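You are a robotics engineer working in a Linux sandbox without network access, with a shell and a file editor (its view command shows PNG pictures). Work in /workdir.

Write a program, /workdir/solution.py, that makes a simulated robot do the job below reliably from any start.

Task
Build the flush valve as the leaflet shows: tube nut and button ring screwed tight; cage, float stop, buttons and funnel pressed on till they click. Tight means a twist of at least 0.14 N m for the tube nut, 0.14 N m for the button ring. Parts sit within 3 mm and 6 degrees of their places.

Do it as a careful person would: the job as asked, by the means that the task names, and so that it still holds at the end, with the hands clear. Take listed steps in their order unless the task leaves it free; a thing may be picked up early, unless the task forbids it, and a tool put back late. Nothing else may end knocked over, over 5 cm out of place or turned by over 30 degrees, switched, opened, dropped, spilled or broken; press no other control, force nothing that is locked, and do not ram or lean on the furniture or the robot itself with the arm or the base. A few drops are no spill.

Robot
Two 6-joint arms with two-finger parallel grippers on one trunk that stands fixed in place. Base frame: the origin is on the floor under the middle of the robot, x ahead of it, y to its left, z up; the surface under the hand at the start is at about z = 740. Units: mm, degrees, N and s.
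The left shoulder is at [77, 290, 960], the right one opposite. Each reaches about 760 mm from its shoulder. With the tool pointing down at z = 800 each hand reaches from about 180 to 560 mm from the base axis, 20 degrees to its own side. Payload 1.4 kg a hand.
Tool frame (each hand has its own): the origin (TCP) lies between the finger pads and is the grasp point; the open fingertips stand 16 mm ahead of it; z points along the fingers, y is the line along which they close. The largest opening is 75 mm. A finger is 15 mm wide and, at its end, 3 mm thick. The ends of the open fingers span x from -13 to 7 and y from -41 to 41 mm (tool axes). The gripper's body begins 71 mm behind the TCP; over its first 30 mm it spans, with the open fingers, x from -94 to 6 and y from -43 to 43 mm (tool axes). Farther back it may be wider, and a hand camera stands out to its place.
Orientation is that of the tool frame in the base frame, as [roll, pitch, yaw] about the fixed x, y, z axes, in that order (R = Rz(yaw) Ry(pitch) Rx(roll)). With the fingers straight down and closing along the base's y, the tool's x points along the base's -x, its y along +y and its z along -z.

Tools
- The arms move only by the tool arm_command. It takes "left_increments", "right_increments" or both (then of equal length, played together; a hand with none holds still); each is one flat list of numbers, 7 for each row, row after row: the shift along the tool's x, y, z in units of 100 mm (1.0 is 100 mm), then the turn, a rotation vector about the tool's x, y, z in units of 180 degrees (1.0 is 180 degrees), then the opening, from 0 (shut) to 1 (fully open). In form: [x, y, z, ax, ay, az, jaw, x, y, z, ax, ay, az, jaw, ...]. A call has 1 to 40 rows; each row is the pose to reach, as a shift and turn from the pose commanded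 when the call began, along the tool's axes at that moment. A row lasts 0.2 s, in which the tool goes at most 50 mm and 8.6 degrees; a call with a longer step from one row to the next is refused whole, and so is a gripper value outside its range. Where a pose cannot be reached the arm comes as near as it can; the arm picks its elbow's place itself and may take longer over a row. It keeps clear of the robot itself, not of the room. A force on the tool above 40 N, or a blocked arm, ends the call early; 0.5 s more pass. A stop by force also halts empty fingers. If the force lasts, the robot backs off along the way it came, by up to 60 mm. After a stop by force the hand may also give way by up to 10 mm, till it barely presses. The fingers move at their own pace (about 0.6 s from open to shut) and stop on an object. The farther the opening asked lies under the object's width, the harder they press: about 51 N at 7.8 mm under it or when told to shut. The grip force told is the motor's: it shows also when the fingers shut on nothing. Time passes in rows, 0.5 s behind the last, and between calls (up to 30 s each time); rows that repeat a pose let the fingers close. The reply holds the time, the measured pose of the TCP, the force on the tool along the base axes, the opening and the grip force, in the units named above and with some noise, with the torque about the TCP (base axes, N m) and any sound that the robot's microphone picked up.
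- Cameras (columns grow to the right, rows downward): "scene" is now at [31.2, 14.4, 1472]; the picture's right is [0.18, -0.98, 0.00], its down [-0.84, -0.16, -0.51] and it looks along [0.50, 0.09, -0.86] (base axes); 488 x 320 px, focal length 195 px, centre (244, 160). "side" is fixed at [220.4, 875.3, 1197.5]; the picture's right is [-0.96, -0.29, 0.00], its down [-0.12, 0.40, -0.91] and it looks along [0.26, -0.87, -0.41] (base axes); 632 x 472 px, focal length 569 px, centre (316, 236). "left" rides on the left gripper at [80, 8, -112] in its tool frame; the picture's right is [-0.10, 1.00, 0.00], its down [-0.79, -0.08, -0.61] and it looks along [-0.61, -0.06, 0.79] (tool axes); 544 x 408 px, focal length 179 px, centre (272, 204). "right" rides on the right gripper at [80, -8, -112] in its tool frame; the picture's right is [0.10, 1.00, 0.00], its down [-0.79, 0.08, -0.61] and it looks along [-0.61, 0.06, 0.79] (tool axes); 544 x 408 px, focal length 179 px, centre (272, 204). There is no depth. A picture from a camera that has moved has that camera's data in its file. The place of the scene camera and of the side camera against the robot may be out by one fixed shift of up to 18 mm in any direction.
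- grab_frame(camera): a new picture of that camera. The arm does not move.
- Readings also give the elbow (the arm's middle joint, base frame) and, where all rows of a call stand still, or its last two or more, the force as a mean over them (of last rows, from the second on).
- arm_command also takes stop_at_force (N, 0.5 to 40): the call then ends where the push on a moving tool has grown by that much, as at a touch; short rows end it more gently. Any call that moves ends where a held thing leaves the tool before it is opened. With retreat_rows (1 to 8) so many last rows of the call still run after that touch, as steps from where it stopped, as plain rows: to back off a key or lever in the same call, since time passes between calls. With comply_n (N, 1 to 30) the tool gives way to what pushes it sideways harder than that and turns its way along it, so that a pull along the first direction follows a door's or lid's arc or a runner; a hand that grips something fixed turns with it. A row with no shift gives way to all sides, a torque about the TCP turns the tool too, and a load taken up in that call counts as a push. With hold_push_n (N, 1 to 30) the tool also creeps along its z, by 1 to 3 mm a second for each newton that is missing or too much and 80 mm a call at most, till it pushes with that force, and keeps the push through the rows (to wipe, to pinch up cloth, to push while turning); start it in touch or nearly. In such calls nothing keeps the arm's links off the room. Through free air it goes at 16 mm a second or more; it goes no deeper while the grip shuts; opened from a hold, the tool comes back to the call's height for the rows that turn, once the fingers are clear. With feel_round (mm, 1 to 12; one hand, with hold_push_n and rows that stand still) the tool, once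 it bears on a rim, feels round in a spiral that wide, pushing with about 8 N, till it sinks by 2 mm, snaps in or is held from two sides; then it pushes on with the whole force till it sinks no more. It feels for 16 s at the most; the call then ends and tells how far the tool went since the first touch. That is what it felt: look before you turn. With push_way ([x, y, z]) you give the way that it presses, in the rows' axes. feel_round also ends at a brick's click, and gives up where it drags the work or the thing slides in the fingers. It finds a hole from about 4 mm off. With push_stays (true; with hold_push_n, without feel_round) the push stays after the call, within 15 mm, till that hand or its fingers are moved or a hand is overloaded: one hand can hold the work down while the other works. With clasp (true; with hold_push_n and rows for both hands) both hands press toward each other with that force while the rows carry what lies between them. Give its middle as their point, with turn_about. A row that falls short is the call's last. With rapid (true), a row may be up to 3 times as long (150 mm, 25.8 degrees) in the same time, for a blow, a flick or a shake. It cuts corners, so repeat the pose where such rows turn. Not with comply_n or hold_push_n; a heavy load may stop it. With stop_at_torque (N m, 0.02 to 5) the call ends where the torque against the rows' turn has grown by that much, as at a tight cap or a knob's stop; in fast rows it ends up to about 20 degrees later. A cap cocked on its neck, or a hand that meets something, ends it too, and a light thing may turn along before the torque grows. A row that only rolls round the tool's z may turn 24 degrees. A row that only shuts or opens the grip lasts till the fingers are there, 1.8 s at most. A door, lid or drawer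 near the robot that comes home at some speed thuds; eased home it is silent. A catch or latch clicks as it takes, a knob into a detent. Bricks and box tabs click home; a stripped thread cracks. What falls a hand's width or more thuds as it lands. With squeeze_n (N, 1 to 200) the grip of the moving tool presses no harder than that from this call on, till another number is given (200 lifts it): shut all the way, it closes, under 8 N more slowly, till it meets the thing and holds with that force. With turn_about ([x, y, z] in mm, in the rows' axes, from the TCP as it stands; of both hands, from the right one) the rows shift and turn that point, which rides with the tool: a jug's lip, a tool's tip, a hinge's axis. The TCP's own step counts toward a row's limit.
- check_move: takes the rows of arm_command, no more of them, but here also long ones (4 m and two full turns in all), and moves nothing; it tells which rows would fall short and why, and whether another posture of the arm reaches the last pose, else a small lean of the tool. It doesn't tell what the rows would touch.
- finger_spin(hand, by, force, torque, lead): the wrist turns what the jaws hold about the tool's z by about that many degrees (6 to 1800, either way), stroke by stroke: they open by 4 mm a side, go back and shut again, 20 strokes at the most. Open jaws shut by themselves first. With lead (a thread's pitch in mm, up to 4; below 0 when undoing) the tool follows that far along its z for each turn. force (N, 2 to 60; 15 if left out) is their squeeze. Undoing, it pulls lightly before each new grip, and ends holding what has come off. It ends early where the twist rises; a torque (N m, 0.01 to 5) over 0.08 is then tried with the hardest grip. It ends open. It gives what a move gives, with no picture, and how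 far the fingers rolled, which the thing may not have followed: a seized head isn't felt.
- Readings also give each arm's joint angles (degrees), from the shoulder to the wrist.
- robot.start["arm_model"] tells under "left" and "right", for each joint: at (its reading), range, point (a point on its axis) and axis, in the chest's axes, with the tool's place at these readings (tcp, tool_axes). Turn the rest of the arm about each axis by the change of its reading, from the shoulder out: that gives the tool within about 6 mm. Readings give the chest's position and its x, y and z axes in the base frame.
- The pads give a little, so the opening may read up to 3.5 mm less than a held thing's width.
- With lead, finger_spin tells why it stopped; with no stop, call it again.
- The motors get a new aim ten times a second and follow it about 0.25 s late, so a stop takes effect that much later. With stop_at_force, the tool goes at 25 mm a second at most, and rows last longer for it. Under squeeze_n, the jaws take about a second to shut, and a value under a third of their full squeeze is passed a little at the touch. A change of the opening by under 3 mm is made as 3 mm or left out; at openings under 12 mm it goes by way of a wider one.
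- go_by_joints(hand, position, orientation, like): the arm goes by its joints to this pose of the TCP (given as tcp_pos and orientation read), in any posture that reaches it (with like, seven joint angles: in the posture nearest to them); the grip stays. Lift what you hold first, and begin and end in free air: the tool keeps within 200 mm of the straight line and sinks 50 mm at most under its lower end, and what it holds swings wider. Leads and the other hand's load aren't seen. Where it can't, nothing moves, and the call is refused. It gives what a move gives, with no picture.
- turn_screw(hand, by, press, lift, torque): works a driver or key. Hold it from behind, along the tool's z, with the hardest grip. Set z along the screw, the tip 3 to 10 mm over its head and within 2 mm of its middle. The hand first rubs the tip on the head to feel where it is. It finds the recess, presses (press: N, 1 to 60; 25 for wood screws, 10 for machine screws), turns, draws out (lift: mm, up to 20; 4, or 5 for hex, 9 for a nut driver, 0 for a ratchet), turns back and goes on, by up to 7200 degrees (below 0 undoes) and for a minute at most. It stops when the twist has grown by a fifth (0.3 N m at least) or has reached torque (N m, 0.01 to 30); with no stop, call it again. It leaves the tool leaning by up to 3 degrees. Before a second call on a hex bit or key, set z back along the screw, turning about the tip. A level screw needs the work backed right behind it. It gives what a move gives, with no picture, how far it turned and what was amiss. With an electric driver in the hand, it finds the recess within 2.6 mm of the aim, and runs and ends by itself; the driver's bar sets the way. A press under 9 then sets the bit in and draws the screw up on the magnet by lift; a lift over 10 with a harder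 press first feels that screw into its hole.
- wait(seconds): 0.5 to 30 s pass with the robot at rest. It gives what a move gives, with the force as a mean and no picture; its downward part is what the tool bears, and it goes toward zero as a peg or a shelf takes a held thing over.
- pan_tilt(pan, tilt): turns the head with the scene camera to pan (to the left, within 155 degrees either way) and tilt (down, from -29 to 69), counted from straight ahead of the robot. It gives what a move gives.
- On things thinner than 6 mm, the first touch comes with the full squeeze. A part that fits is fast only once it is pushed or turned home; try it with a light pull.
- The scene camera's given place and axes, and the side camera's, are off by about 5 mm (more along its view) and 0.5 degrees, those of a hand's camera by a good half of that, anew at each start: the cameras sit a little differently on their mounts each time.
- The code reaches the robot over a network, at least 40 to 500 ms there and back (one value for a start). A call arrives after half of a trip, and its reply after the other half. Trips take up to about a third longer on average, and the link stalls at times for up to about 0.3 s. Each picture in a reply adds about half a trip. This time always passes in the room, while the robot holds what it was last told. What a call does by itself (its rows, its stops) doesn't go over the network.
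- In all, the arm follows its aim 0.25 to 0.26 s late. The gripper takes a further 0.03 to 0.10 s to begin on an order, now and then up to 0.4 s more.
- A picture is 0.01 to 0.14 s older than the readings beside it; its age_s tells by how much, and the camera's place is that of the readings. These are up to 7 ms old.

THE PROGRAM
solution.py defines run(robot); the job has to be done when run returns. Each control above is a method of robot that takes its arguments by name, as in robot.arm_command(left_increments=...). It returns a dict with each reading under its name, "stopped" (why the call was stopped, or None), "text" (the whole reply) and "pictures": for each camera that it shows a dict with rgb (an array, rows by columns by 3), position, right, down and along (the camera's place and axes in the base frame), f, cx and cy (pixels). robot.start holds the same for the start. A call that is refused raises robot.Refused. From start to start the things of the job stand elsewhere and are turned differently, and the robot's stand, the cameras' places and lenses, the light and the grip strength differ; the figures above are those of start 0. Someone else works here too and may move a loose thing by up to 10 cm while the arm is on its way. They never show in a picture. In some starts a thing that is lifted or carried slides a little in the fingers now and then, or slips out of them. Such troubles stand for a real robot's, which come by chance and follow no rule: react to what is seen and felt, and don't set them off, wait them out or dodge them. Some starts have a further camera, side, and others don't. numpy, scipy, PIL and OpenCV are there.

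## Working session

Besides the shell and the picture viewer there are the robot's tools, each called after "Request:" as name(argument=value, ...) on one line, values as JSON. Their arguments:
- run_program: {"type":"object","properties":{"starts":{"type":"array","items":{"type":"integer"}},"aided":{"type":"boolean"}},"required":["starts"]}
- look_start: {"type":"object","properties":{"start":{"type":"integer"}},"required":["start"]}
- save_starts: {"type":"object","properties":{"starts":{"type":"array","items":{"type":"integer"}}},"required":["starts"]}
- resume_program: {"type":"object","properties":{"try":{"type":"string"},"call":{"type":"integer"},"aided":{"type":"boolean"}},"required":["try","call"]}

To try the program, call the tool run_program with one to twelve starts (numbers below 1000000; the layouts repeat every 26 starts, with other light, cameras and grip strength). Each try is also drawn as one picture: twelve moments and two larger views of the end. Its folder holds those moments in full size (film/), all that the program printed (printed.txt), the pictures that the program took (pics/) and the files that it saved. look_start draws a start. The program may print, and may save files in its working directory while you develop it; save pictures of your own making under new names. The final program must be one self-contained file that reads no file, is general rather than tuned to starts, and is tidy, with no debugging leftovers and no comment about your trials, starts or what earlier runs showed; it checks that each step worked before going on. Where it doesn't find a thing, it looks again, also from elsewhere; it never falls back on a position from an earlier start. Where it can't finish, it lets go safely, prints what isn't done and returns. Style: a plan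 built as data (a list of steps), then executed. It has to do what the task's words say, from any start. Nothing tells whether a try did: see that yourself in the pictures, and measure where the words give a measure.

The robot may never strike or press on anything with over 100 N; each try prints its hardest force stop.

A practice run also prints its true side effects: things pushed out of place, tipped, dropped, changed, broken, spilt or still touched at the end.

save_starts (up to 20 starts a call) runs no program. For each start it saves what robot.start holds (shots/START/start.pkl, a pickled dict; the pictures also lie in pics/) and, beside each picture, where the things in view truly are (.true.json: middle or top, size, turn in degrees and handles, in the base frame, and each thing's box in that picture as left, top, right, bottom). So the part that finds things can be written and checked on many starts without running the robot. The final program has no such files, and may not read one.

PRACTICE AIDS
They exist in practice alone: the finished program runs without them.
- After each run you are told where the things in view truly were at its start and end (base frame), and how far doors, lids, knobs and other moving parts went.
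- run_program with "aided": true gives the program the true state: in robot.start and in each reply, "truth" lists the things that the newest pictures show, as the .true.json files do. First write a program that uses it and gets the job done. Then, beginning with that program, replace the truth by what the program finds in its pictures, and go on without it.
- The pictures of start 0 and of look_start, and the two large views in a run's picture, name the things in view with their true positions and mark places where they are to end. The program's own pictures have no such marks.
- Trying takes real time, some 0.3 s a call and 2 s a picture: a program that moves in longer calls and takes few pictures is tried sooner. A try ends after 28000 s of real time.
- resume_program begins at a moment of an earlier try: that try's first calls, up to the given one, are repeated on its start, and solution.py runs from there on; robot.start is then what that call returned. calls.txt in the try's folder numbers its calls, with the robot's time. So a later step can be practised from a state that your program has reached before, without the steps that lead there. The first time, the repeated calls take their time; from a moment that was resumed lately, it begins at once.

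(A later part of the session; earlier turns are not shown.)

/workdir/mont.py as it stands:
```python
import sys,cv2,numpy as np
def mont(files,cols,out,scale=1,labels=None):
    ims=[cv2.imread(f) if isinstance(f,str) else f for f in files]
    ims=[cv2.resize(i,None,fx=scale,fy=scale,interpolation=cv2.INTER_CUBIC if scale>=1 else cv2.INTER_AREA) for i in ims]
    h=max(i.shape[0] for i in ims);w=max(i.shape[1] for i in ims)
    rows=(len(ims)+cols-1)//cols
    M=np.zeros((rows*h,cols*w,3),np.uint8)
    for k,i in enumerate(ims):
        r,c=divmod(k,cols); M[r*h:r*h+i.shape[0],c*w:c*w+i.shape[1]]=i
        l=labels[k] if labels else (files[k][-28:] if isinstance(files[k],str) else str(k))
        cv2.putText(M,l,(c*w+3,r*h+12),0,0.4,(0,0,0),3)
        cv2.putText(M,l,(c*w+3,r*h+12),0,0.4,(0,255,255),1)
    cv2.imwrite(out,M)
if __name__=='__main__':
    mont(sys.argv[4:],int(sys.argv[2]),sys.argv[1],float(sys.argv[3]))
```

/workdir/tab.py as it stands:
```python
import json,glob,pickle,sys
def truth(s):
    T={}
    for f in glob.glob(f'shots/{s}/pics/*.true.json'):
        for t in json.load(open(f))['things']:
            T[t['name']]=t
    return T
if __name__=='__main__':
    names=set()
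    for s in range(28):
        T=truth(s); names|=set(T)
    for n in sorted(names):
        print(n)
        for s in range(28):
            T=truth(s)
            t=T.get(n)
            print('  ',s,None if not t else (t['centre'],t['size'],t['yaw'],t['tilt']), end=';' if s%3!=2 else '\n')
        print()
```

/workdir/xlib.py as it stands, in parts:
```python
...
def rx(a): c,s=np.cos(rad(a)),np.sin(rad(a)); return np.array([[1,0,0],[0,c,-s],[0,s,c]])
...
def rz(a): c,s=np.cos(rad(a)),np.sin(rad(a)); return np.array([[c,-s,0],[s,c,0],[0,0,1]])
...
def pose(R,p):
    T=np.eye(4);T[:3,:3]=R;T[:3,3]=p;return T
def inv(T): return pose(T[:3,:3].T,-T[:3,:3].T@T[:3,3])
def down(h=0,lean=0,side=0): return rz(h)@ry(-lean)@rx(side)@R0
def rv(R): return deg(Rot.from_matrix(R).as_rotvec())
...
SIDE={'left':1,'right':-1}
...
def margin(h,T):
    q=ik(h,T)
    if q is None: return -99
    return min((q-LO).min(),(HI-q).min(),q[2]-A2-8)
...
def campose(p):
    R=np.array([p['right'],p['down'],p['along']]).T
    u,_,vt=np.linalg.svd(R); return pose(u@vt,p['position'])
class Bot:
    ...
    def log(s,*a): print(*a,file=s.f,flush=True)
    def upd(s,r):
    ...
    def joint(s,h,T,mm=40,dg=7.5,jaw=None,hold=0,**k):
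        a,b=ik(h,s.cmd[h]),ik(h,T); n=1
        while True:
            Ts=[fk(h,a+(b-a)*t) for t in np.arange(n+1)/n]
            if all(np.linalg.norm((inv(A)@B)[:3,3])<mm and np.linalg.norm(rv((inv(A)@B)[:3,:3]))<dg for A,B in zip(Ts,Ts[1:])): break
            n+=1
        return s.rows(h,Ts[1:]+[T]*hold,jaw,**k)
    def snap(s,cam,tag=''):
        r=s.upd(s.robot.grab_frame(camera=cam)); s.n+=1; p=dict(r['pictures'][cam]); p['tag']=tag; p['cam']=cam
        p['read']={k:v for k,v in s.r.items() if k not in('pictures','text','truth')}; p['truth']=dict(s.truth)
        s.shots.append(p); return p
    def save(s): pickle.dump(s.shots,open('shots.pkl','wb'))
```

```bash
cd /workdir; cat > solution.py <<'E'
import sys; sys.path.insert(0,'/workdir')
from xlib import *
def run(robot):
    t0=time.time()
    b=Bot(robot); rng=np.random.default_rng(int(robot.start['left_tcp_pos'][1]*10)%1000+1000)
    park={h:pose(down(SIDE[h]*60,0),[170,560*SIDE[h],1000]) for h in SIDE}
    for h in SIDE: b.joint(h,park[h])
    b.upd(robot.pan_tilt(pan=0,tilt=58)); b.snap('scene','park'); b.snap('side','park')
    for h in SIDE:
        s=SIDE[h]
        P=[(300,470,950,25,5),(470,400,950,10,20),(310,280,950,0,0),(480,230,950,-10,20),(450,60,950,-25,20),(310,70,950,-30,0)]
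        for x,y,z,hd,ln in P:
            T=pose(down(hd*s,ln),[x,y*s,z]); b.joint(h,T,hold=1); b.snap(h,'survey'); b.log(h,margin(h,T),b.T(h)[:3,3]-T[:3,3],rv(inv(T)[:3,:3]@b.T(h)[:3,:3]))
        last=np.array([0,0,0.])
        for k in range(9):
            while True:
                T=pose(down(s*(-150+k*28),rng.uniform(-30,20),rng.uniform(-20,20)),[rng.uniform(270,430),s*rng.uniform(-30,300),rng.uniform(915,950)])
                if margin(h,T)>3 or rng.uniform()<0.002: break
            if margin(h,T)<3: continue
            b.joint(h,T,hold=1); b.snap(h,'cal'); b.log(h,b.T(h)[:3,3]-T[:3,3],rv(inv(T)[:3,:3]@b.T(h)[:3,:3]))
        b.joint(h,park[h])
    b.save(); print(t0%10000,time.time()%10000)
E
```

```text
(no output)
```

Request:
run_program(starts=[0,3,8,10], aided=true)

```text
start 0: the program ran to its end; ended at 95 s after 67 calls; force stops 0; side effects: none; picture: runs/008_start0/film.png
truly, at the start (base frame, mm): valve foot middle [476.0, 56.0, 790.0], turned 112.0 degrees; valve seal middle [358.0, 65.0, 747.0], turned -155.0 degrees; valve piston middle [435.0, 307.0, 774.0], turned -91.0 degrees; ring float middle [594.0, -76.0, 755.0], turned -170.0 degrees; overflow tube middle [491.0, -247.0, 807.0], turned -72.0 degrees; side float middle [372.0, 205.0, 754.0], turned 9.0 degrees; valve cover middle [617.0, -345.0, 755.0], turned -175.0 degrees; tube nut middle [546.0, -171.0, 747.0], turned 103.0 degrees; valve cage middle [533.0, 282.0, 768.0], turned 119.0 degrees; float stop middle [439.0, 440.0, 748.0], turned 47.0 degrees; button ring middle [401.0, -280.0, 747.0], turned 12.0 degrees; large flush button middle [604.0, 68.0, 749.0], turned -151.0 degrees; small flush button middle [379.0, -187.0, 747.0], turned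 -9.0 degrees; overflow funnel middle [730.0, -237.0, 753.0], turned -49.0 degrees
truly, at the end (base frame, mm): valve foot middle [476.0, 56.0, 790.0], turned 112.0 degrees; valve seal middle [358.0, 65.0, 747.0], turned -155.0 degrees; valve piston middle [435.0, 307.0, 774.0], turned -91.0 degrees; ring float middle [594.0, -76.0, 755.0], turned -170.0 degrees; overflow tube middle [491.0, -247.0, 807.0], turned -72.0 degrees; side float middle [372.0, 205.0, 754.0], turned 9.0 degrees; valve cover middle [617.0, -345.0, 755.0], turned -175.0 degrees; tube nut middle [546.0, -171.0, 747.0], turned 103.0 degrees; valve cage middle [533.0, 282.0, 768.0], turned 119.0 degrees; float stop middle [439.0, 440.0, 748.0], turned 47.0 degrees; button ring middle [401.0, -280.0, 747.0], turned 12.0 degrees; large flush button middle [604.0, 68.0, 749.0], turned -151.0 degrees; small flush button middle [379.0, -187.0, 747.0], turned -9.0 degrees; overflow funnel middle [730.0, -237.0, 753.0], turned -49.0 degrees
5277.816533327103 5333.941114902496

start 3: the program ran to its end; ended at 85 s after 67 calls; force stops 0; side effects: none; picture: runs/008_start3/film.png
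truly, at the start (base frame, mm): valve foot middle [502.0, -67.0, 790.0], turned 93.0 degrees; valve seal middle [384.0, -82.0, 747.0], turned 175.0 degrees; valve piston middle [369.0, 361.0, 774.0], turned -18.0 degrees; ring float middle [424.0, 111.0, 755.0], turned 176.0 degrees; overflow tube middle [648.0, -126.0, 807.0], turned -84.0 degrees; side float middle [403.0, 50.0, 754.0], turned -101.0 degrees; valve cover middle [484.0, -453.0, 755.0], turned 52.0 degrees; tube nut middle [633.0, 3.0, 747.0], turned -98.0 degrees; valve cage middle [549.0, 126.0, 768.0], turned -170.0 degrees; float stop middle [721.0, 278.0, 748.0], turned -64.0 degrees; button ring middle [394.0, -179.0, 747.0], turned 67.0 degrees; large flush button middle [675.0, -274.0, 749.0], turned -42.0 degrees; small flush button middle [404.0, 5.0, 747.0], turned 26.0 degrees; overflow funnel middle [503.0, -242.0, 753.0], turned -29.0 degrees
truly, at the end (base frame, mm): valve foot middle [502.0, -67.0, 790.0], turned 93.0 degrees; valve seal middle [384.0, -82.0, 747.0], turned 175.0 degrees; valve piston middle [369.0, 361.0, 774.0], turned -18.0 degrees; ring float middle [424.0, 111.0, 755.0], turned 176.0 degrees; overflow tube middle [648.0, -126.0, 807.0], turned -84.0 degrees; side float middle [403.0, 50.0, 754.0], turned -101.0 degrees; valve cover middle [484.0, -453.0, 755.0], turned 52.0 degrees; tube nut middle [633.0, 3.0, 747.0], turned -98.0 degrees; valve cage middle [549.0, 126.0, 768.0], turned -170.0 degrees; float stop middle [721.0, 278.0, 748.0], turned -64.0 degrees; button ring middle [394.0, -179.0, 747.0], turned 67.0 degrees; large flush button middle [675.0, -274.0, 749.0], turned -42.0 degrees; overflow funnel middle [503.0, -242.0, 753.0], turned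 -29.0 degrees
5277.835160493851 5328.498469829559

start 8: the program ran to its end; ended at 99 s after 67 calls; force stops 0; side effects: none; picture: runs/008_start8/film.png
truly, at the start (base frame, mm): valve foot middle [511.0, -83.0, 790.0], turned -55.0 degrees; valve seal middle [297.0, 179.0, 747.0], turned -11.0 degrees; valve piston middle [309.0, 275.0, 774.0], turned 41.0 degrees; ring float middle [406.0, 173.0, 755.0], turned 25.0 degrees; overflow tube middle [410.0, -210.0, 807.0], turned -105.0 degrees; side float middle [381.0, 309.0, 754.0], turned -72.0 degrees; valve cover middle [313.0, -92.0, 755.0], turned 154.0 degrees; tube nut middle [522.0, -224.0, 747.0], turned -92.0 degrees; valve cage middle [643.0, 192.0, 768.0], turned 101.0 degrees; float stop middle [477.0, 34.0, 748.0], turned -34.0 degrees; button ring middle [289.0, -300.0, 747.0], turned 131.0 degrees; large flush button middle [263.0, -181.0, 749.0], turned 58.0 degrees; small flush button middle [570.0, -431.0, 747.0], turned 36.0 degrees; overflow funnel middle [531.0, -338.0, 753.0], turned 156.0 degrees
truly, at the end (base frame, mm): valve foot middle [511.0, -83.0, 790.0], turned -55.0 degrees; valve seal middle [297.0, 179.0, 747.0], turned -11.0 degrees; valve piston middle [309.0, 275.0, 774.0], turned 41.0 degrees; ring float middle [406.0, 173.0, 755.0], turned 25.0 degrees; overflow tube middle [410.0, -210.0, 807.0], turned -105.0 degrees; side float middle [381.0, 309.0, 754.0], turned -72.0 degrees; valve cover middle [313.0, -92.0, 755.0], turned 154.0 degrees; tube nut middle [522.0, -224.0, 747.0], turned -92.0 degrees; valve cage middle [643.0, 192.0, 768.0], turned 101.0 degrees; float stop middle [477.0, 34.0, 748.0], turned -34.0 degrees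; button ring middle [289.0, -300.0, 747.0], turned 131.0 degrees; large flush button middle [263.0, -181.0, 749.0], turned 58.0 degrees; small flush button middle [570.0, -431.0, 747.0], turned 36.0 degrees; overflow funnel middle [531.0, -338.0, 753.0], turned 156.0 degrees
5277.534098863602 5332.714913606644

start 10: the program ran to its end; ended at 84 s after 67 calls; force stops 0; side effects: none; picture: runs/008_start10/film.png
truly, at the start (base frame, mm): valve foot middle [388.0, 193.0, 790.0], turned -85.0 degrees; valve seal middle [385.0, 448.0, 747.0], turned 137.0 degrees; valve piston middle [441.0, -112.0, 774.0], turned 55.0 degrees; ring float middle [526.0, -8.0, 755.0], turned -82.0 degrees; overflow tube middle [654.0, -149.0, 807.0], turned -66.0 degrees; side float middle [526.0, 373.0, 754.0], turned -76.0 degrees; valve cover middle [660.0, -282.0, 755.0], turned -15.0 degrees; tube nut middle [627.0, 52.0, 747.0], turned -134.0 degrees; valve cage middle [507.0, 141.0, 768.0], turned 108.0 degrees; float stop middle [583.0, 399.0, 748.0], turned -51.0 degrees; button ring middle [458.0, -455.0, 747.0], turned -111.0 degrees; large flush button middle [442.0, -251.0, 749.0], turned 65.0 degrees; small flush button middle [343.0, -209.0, 747.0], turned -106.0 degrees; overflow funnel middle [444.0, -364.0, 753.0], turned 115.0 degrees
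truly, at the end (base frame, mm): valve foot middle [388.0, 193.0, 790.0], turned -85.0 degrees; valve seal middle [385.0, 448.0, 747.0], turned 137.0 degrees; valve piston middle [441.0, -112.0, 774.0], turned 55.0 degrees; ring float middle [526.0, -8.0, 755.0], turned -82.0 degrees; overflow tube middle [654.0, -149.0, 807.0], turned -66.0 degrees; side float middle [526.0, 373.0, 754.0], turned -76.0 degrees; valve cover middle [660.0, -282.0, 755.0], turned -15.0 degrees; tube nut middle [627.0, 52.0, 747.0], turned -134.0 degrees; valve cage middle [507.0, 141.0, 768.0], turned 108.0 degrees; float stop middle [583.0, 399.0, 748.0], turned -51.0 degrees; button ring middle [458.0, -455.0, 747.0], turned -111.0 degrees; large flush button middle [442.0, -251.0, 749.0], turned 65.0 degrees; overflow funnel middle [444.0, -364.0, 753.0], turned 115.0 degrees
5277.607709884644 5328.297638654709
```

```bash
cd /workdir
python3 - <<'E'
import pickle,cv2,numpy as np
from mont import mont
L=[];N=[]
for st in (0,8):
    S=pickle.load(open(f'runs/008_start{st}/shots.pkl','rb'))
    L.append(S[0]['rgb'][...,::-1].copy());N.append('scene')
    for i,s in enumerate(S):
        if s['tag']=='survey' and i in (2,4,5,6,18,19,20): L.append(s['rgb'][::-1,::-1,::-1].copy());N.append(f"{st} {i} {s['cam']}")
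mont(L,4,'v/a.png',0.9,N)
E
cat runs/008_start0/log.txt | head -16
```

```text
left 22.784799961070078 [-0.9  0.5  1.1] [-0.01  0.3  -0.1 ]
left 33.87338905601557 [-1.4  0.  -0.1] [0.23 0.3  0.09]
left 19.176522931802353 [ 0.7 -0.5 -0.1] [ 0.2 -0.3  0. ]
left 33.5352038529326 [-1.5  2.5  0.7] [-0.07  0.2  -0.47]
left 29.239358069729875 [-0.3  0.2  2.5] [ 0.23 -0.4   0.09]
left 13.889713478016418 [ 1.8 -2.6 -1.1] [-0.2 -0.1  0.2]
left [ 0.85  0.47 -3.27] [ 0.33 -0.26  0.1 ]
left [0.87 0.1  1.14] [-0.33  0.07  0.39]
left [-4.34 -1.81  0.72] [ 0.22 -0.2   0.14]
left [ 0.39 -0.8   3.57] [-0.38  0.16  0.58]
left [-1.91 -0.17 -2.62] [0.21 0.42 0.05]
left [ 0.76  0.51 -0.54] [-0.01  0.09  0.37]
left [-0.79 -0.22  0.77] [0.29 0.24 0.23]
left [ 0.72 -0.77 -0.06] [-0.39 -0.05  0.21]
left [-1.22 -0.04 -0.48] [ 0.03 -0.27  0.56]
right 22.784799961070078 [-0.6 -1.8  0.7] [0.12 0.2  0.2 ]
```

View /workdir/v/a.png

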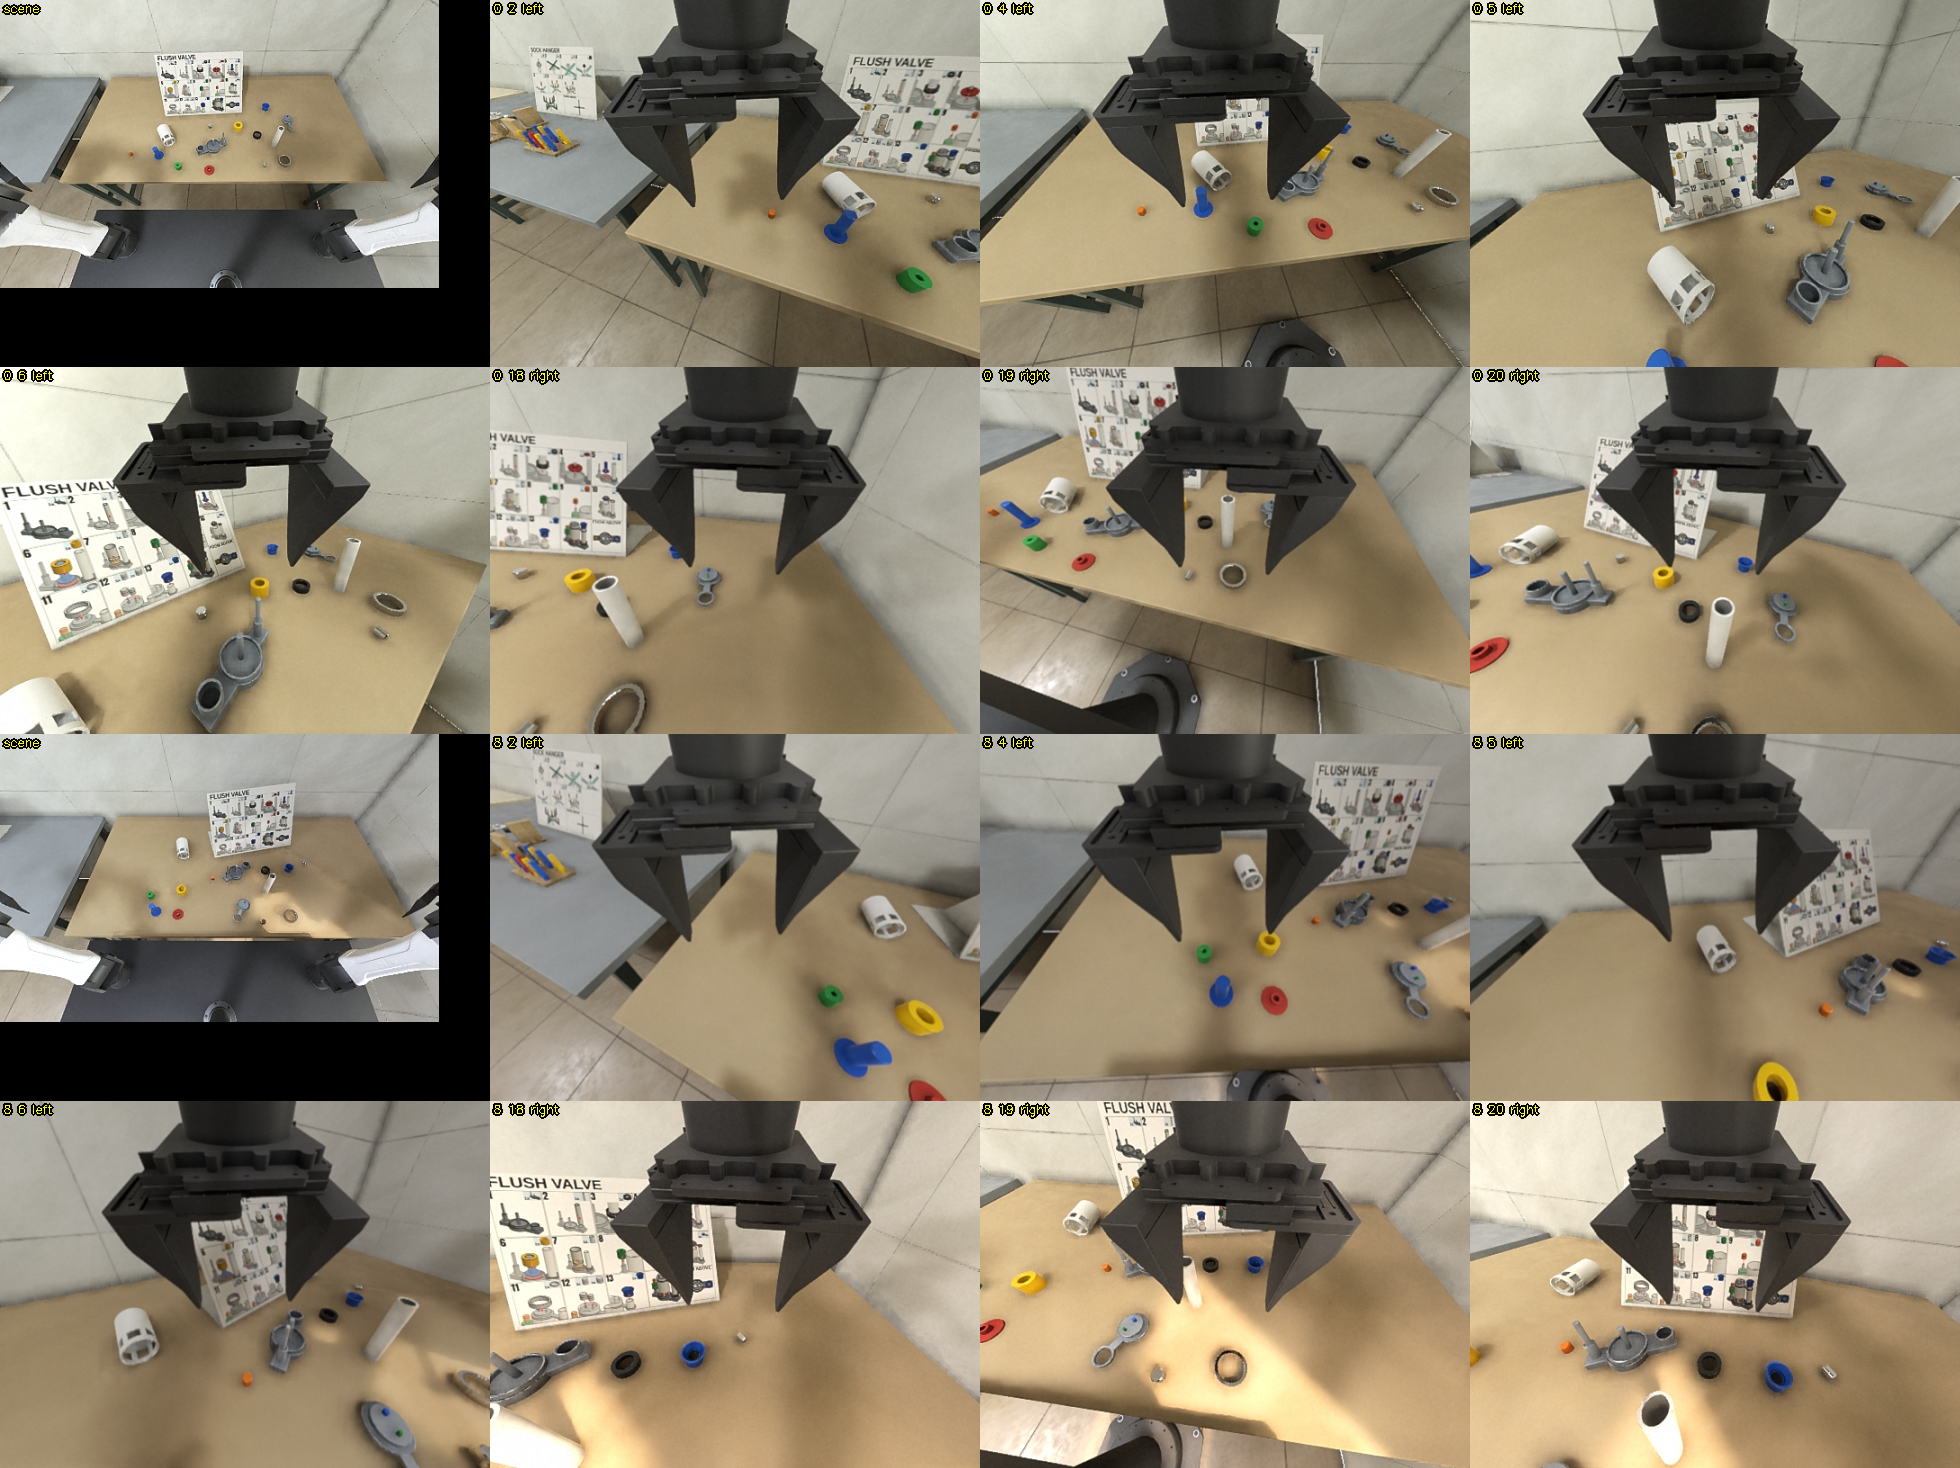

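```bash
cd /workdir; cat > xvis.py <<'E'
import numpy as np, cv2
from xlib import *
from scipy.spatial import ConvexHull
cv2.setNumThreads(1)
def ap(T,P): return P@T[:3,:3].T+T[:3,3]
def hull(P):
    e=ConvexHull(np.array(P,float)).equations
    return e[np.unique(e.round(4),axis=0,return_index=True)[1]]
def boxpts(lo,hi): return [[x,y,z] for x in(lo[0],hi[0]) for y in(lo[1],hi[1]) for z in(lo[2],hi[2])]
class Shape:
    def __init__(s,lathes=(),boxes=(),counts=None):
        s.lathes=lathes; s.boxes=boxes; seg=[]; E=[]; s.counts=[]; it=iter(counts) if counts else None
        def cnt(n):
            n=next(it) if it else int(n); s.counts.append(n); return n
        sil=[]
        for x,y,prof in lathes:
            p=np.array(prof,float); d=np.roll(p,-1,0)-p; nrm=np.c_[d[:,1],-d[:,0]]/np.maximum(np.hypot(*d.T),1e-9)[:,None]
            for i,(r,z) in enumerate(p):
                if r>0 or r+d[i,0]>0: seg.append([x,y,r,z,d[i,0],d[i,1] if abs(d[i,1])>1e-3 else 1e-3])
                if nrm[i,0]>0.5 and d[i,1]>2:
                    n=cnt(np.clip(d[i,1]/3,2,14)); t=(np.arange(n)+.5)/n
                    sil+=[[x,y,r+d[i,0]*u,z+d[i,1]*u,nrm[i,0],nrm[i,1],sg,d[i,1]/n,len(E)*0+i] for u in t for sg in(-1,1)]
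                if r<=0: continue
                n=cnt(np.clip(2*r,16,48)); a=(np.arange(n)+.5)*2*np.pi/n; c,sn=np.cos(a),np.sin(a); o=np.ones(n)
                convex=d[i-1,0]*d[i,1]-d[i-1,1]*d[i,0]>0
                E.append(np.c_[x+r*c,y+r*sn,z*o,-sn,c,0*o,nrm[i-1,0]*c,nrm[i-1,0]*sn,nrm[i-1,1]*o,nrm[i,0]*c,nrm[i,0]*sn,nrm[i,1]*o,o*2*np.pi*r/n,o*convex])
        I=np.eye(3)
        for lo,hi in boxes:
            lo,hi=np.array(lo,float),np.array(hi,float)
            for k in range(3):
                i,j=(k+1)%3,(k+2)%3
                for a in(0,1):
                    for b in(0,1):
                        n=cnt(np.clip((hi[k]-lo[k])/3,2,16)); P=np.zeros((n,3)); P[:,k]=lo[k]+(hi[k]-lo[k])*(np.arange(n)+.5)/n
                        P[:,i]=(lo,hi)[a][i];P[:,j]=(lo,hi)[b][j]
                        E.append(np.c_[P,np.tile(np.r_[I[k],I[i]*(2*a-1),I[j]*(2*b-1),(hi[k]-lo[k])/n,1],(n,1))])
        s.seg=np.array(seg).reshape(-1,6); s.E=np.vstack(E); s.sil=np.array(sil).reshape(-1,9)
        s.hulls=[hull(boxpts(*b)) for b in boxes]
        s.mid=(s.E[:,:3].min(0)+s.E[:,:3].max(0))/2; s.rad=np.linalg.norm(s.E[:,:3]-s.mid,axis=1).max()+1
    def edges(s,c):
        """points, tangents, outward, facing, is-outline, length  seen from c"""
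        E=s.E; v=c-E[:,:3]; v/=np.linalg.norm(v,axis=1)[:,None]
        f1,f2=(E[:,6:9]*v).sum(1),(E[:,9:12]*v).sum(1)
        ok=np.where(E[:,13]>0,np.maximum(f1,f2)>0.03,np.minimum(f1,f2)>0.03); out=np.minimum(f1,f2)<0
        x,y,r,z,nr,nz,sg,ln,_=s.sil.T; d=np.hypot(c[0]-x,c[1]-y); k=(r-nz/nr*(c[2]-z))/d
        a=np.arctan2(c[1]-y,c[0]-x)+sg*np.arccos(np.clip(k,-1,1)); ca,sa=np.cos(a),np.sin(a)
        return (np.r_[E[:,:3],np.c_[x+r*ca,y+r*sa,z]],np.r_[E[:,3:6],np.c_[-nz*ca,-nz*sa,nr]],np.r_[E[:,6:9]+E[:,9:12],np.c_[nr*ca,nr*sa,nz]],
                np.r_[ok,abs(k)<0.98],np.r_[out,np.ones(len(k),bool)],np.r_[E[:,12],ln])
    def hides(s,P,c):
        D=c-P; H=np.zeros(len(P),bool)
        t=np.clip(((s.mid-P)*D).sum(1)/(D*D).sum(1),0,1); near=np.linalg.norm(P+t[:,None]*D-s.mid,axis=1)<s.rad
        if not near.any(): return H
        P,D=P[near],D[near]; x,y,r,z,dr,dz=s.seg.T; k=dr/dz
        px,py,pz=P[:,:1]-x,P[:,1:2]-y,P[:,2:]-z; dx,dy,dzz=D[:,:1],D[:,1:2],D[:,2:]
        r0,r1=r+k*pz,k*dzz; A=dx*dx+dy*dy-r1*r1; B=px*dx+py*dy-r0*r1; disc=B*B-A*(px*px+py*py-r0*r0); q=np.sqrt(np.maximum(disc,0)); h=np.zeros(len(P),bool)
        with np.errstate(all='ignore'):
            for t in((-B-q)/A,(-B+q)/A):
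                u=(pz+t*dzz)/dz; h|=((disc>0)&(t>0)&(t<1)&(u>=0)&(u<=1)).any(1)
        for e in s.hulls: h|=hull_hides(e,P,D)
        H[near]=h; return H
def hull_hides(e,P,D):
    a,b=P@e[:,:3].T+e[:,3],D@e[:,:3].T; t=-a/np.where(abs(b)<1e-9,1e-9,b)
    return np.where(b<=-1e-9,t,0).max(1).clip(0)<np.where(b>-1e-9,t,1).min(1).clip(None,1)
def cyl(r,z0,z1,x=0,y=0): return (x,y,[(0,z0),(r,z0),(r,z1),(0,z1)])
def handhulls(w,m=2.5):
    H=[]
    for s in(-1,1):
        P=[]
        for x,z,t in[(8,17,3),(-4,17,3),(-90,-46,20),(-90,-62,24),(9,-62,25),(9,-48,25)]:
            for y in(w/2-m*.5,w/2+t+m): P.append([x+(m if x>0 else 0),s*y,z+(m if z>0 else 0)])
        H.append(hull(P))
    H.append(hull(boxpts((-96,-48,-90),(9,48,-56)))); H.append(hull(boxpts((-75,-31,-240),(-13,31,-85))))
    return H
class Pic:
    def __init__(s,p):
        s.f=p['f']; s.c=np.array([p['cx']-.5,p['cy']-.5]); s.rgb=p['rgb']; s.im=p['rgb'].astype(np.float32); s.read=campose(p)
    def proj(s,X): return X[...,:2]/X[...,2:]*s.f+s.c
    def at(s,U,im=None): return cv2.remap(s.im if im is None else im,U.astype(np.float32),None,cv2.INTER_CUBIC,borderMode=cv2.BORDER_REPLICATE)
def visible(pic,C,name,objs,hands=()):
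    sh,T=objs[name]; c=ap(inv(T),C[:3,3]); P,Tn,N,ok,out,ln=sh.edges(c)
    M=inv(C)@T; X=ap(M,P); U=pic.proj(X); h,w=pic.rgb.shape[:2]
    ok=ok&(X[:,2]>15)&(U[:,0]>4)&(U[:,0]<w-5)&(U[:,1]>4)&(U[:,1]<h-5)
    idx=np.flatnonzero(ok)
    if len(idx)==0: return idx,None,None,None,None
    Q=ap(T,P[idx]+0.25*N[idx]/np.linalg.norm(N[idx],axis=1)[:,None]); hid=Q[:,2]<739.5
    hid[:]=False
    for o,(s2,T2) in objs.items():
        I=inv(T2); hid|=s2.hides(ap(I,Q),ap(I,C[:3,3]))
    for Th,HH in hands:
        I=inv(Th); q=ap(I,Q); D=ap(I,C[:3,3])-q
        for e in HH: hid|=hull_hides(e,q,D)
    idx=idx[~hid]; X=X[idx]; U=U[idx]
    t=pic.proj(X+0.01*Tn[idx]@M[:3,:3].T)-U; L=np.linalg.norm(t,axis=1); t/=L[:,None]+1e-12; n=np.c_[t[:,1],-t[:,0]]
    o=pic.proj(X+0.01*N[idx]@M[:3,:3].T)-U; n*=np.where((o*n).sum(1)<0,-1,1)[:,None]
    return idx,U,n,out[idx],ln[idx]*L*100
def profile(pic,U,n,R,step=0.5):
    s=np.arange(-R-1,R+1.01,step); t=np.c_[-n[:,1],n[:,0]]
    V=sum(pic.at(U[:,None]+n[:,None]*s[None,:,None]+k*t[:,None]) for k in(-1,0,1))/3
    k=int(round(0.5/step)); G=V[:,2*k:]-V[:,:-2*k]
    return s[k:-k],np.linalg.norm(G,axis=2),V
def peaks(s,g,sig,thr=6):
    pk=(g[:,1:-1]>=g[:,:-2])&(g[:,1:-1]>g[:,2:])&(g[:,1:-1]>thr)
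    sc=pk*np.sqrt(g[:,1:-1])*np.exp(-.5*(s[1:-1]/np.reshape(sig,(-1,1)))**2); j=sc.argmax(1)+1; i=np.arange(len(j))
    a,b,c=g[i,j-1],g[i,j],g[i,j+1]
    return s[j]+(s[1]-s[0])*.5*(a-c)/np.minimum(a-2*b+c,-1e-6),b*(sc.max(1)>0)
def overlay(pic,C,objs,hands=(),k=4,box=None,names=None,flip=True):
    h,w=pic.rgb.shape[:2]; x0,y0,x1,y1=box or (0,0,w,h); x0,y0=max(0,x0),max(0,y0)
    im=cv2.resize(pic.rgb[y0:y1,x0:x1,::-1],None,fx=k,fy=k,interpolation=cv2.INTER_CUBIC).copy()
    for nme in (names if names is not None else objs):
        idx,U,n,out,ln=visible(pic,C,nme,objs,hands)
        if len(idx)==0: continue
        for u,o in zip(U,out): cv2.circle(im,tuple((((u-[x0,y0]+.5)*k-.5)*8).astype(int)),7,(255,0,255) if o else (0,255,0),-1,cv2.LINE_AA,3)
    return im[::-1,::-1].copy() if flip else im
E
cat > xmod.py <<'E'
from xvis import *
import json,os
DEF={
'valve seal':dict(r=23.5,t=4,rh=8,h=14,rb=4.5),
'valve piston':dict(r=21.5,t=3,rs=10,h=68,c=1),
'ring float':dict(r=21.5,h=30,rb=11),
'overflow tube':dict(r=13,h=134,rb=10.5),
'side float':dict(r=14.5,h=28,rb=4.5),
'float stop':dict(r=7.7,h=17,c=1.5),
'tube nut':dict(r=20.3,h=15,rb=14),
'valve cage':dict(r=28.4,h=100,rb=26),
'button ring':dict(r=27.4,h=15,rb=23),
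'large flush button':dict(r=10.3,h=19,c=1.5),
'small flush button':dict(r=7.5,h=19,c=1.5),
'overflow funnel':dict(r0=16.2,z=12,r=20.5,h=26,rb=18.5),
'valve cover':dict(r0=25,z0=7,r=29,z1=13,r1=22.5,z2=21,ex=65,er=17,eb=14,ez0=7,ez1=12,aw=7,bx=-8,br=3.5,gx=12,gr=2.5,h=31),
'valve foot':dict(r=36,t=12,ro=32,ri=29,zw=20,pr=4,ph=68,sx=65,so=16,si=13.5,sh=30,rx=-49,r1=7,z1=52,r2=3.5,h=100,x0=-63,x1=86,w0=14,w1=19),
}
if os.path.exists('/workdir/dims.json'):
    for k,v in json.load(open('/workdir/dims.json')).items(): DEF[k].update({a:b for a,b in v.items() if a in DEF[k]})
class D(dict): __getattr__=dict.__getitem__
def tube(r,rb,z0,z1,x=0): return (x,0,[(rb,z0),(r,z0),(r,z1),(rb,z1)])
def make(n,d=None,counts=None):
    d=D(d or DEF[n]); B=[]
    if n=='valve seal': L=[(0,0,[(d.rb,0),(d.r,0),(d.r,d.t),(d.rh,d.t),(d.rh,d.h),(d.rb,d.h)])]
    elif n=='valve piston': L=[(0,0,[(0,0),(d.r,0),(d.r,d.t),(d.rs,d.t),(d.rs,d.h-d.c),(d.rs-d.c,d.h),(0,d.h)])]
    elif n in('float stop','large flush button','small flush button'): L=[(0,0,[(0,0),(d.r,0),(d.r,d.h-d.c),(d.r-d.c,d.h),(0,d.h)])]
    elif n=='overflow funnel': L=[(0,0,[(13.3,0),(d.r0,0),(d.r0,d.z),(d.r,d.h),(d.rb,d.h),(13.3,d.z)])]
    elif n=='valve cover':
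        L=[(0,0,[(0,0),(d.r0,0),(d.r0,d.z0),(d.r,d.z0),(d.r,d.z1),(d.r1,d.z1),(d.r1,d.z2),(0,d.z2)]),tube(d.er,d.eb,d.ez0,d.ez1,d.ex),cyl(d.br,d.z2,d.h,d.bx),cyl(d.gr,d.z2,d.h,d.gx)]
        B=[((25,-d.aw,d.ez0),(d.ex-15,d.aw,d.ez1-.3))]
    elif n=='valve foot':
        L=[(0,0,[(0,0),(d.r,0),(d.r,d.t),(d.ro,d.t),(d.ro,d.zw),(d.ri,d.zw),(d.ri,d.t),(d.pr,d.t),(d.pr,d.ph),(0,d.ph)]),tube(d.so,d.si,d.t,d.sh,d.sx),(d.rx,0,[(0,d.t),(d.r1,d.t),(d.r1,d.z1),(d.r2,d.z1),(d.r2,d.h),(0,d.h)])]
        B=[((d.x0,-d.w0,0),(-20,d.w0,d.t)),((20,-d.w1,0),(d.x1,d.w1,d.t))]
    else: L=[tube(d.r,d.rb,0,d.h)]
    return Shape(L,B,counts)
def truepose(t):
    n=t['name']; c=np.array(t['centre']); R=rz(t['yaw'])
    if t['tilt']>45: R=rz(t['yaw'])@rx(90)
    mid={'valve foot':[(DEF['valve foot']['x0']+DEF['valve foot']['x1'])/2,0,50],'valve cover':[26.5,0,15.5]}.get(n,[0,0,DEF[n]['h']/2])
    p=c-R@mid
    if t['tilt']<45: p[2]=740
    return pose(R,p)
def shot_hand(p,C,h=None):
    h=p['cam']; r=p['read']; Tr=pose(Rot.from_euler('xyz',r[h+'_orientation'],degrees=True).as_matrix(),r[h+'_tcp_pos'])
    return C@inv(campose(p))@Tr, handhulls(r[h+'_opening'],4)
E
cat > t1.py <<'E'
from xmod import *
from mont import mont
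S=pickle.load(open('runs/008_start0/shots.pkl','rb'))
SH={n:make(n) for n in DEF}
L=[]
for i in (5,6,19,20):
    p=S[i]; pic=Pic(p); objs={n:(SH[n],truepose(t)) for n,t in p['truth'].items() if n in SH}
    t=time.time(); L.append(overlay(pic,pic.read,objs,[shot_hand(p,pic.read)],k=1.8,box=(0,0,544,300))); print(time.time()-t)
mont(L,2,'v/a.png')
E
python3 t1.py
```

```text
0.03307294845581055
0.02811288833618164
0.030326128005981445
0.02778935432434082
```

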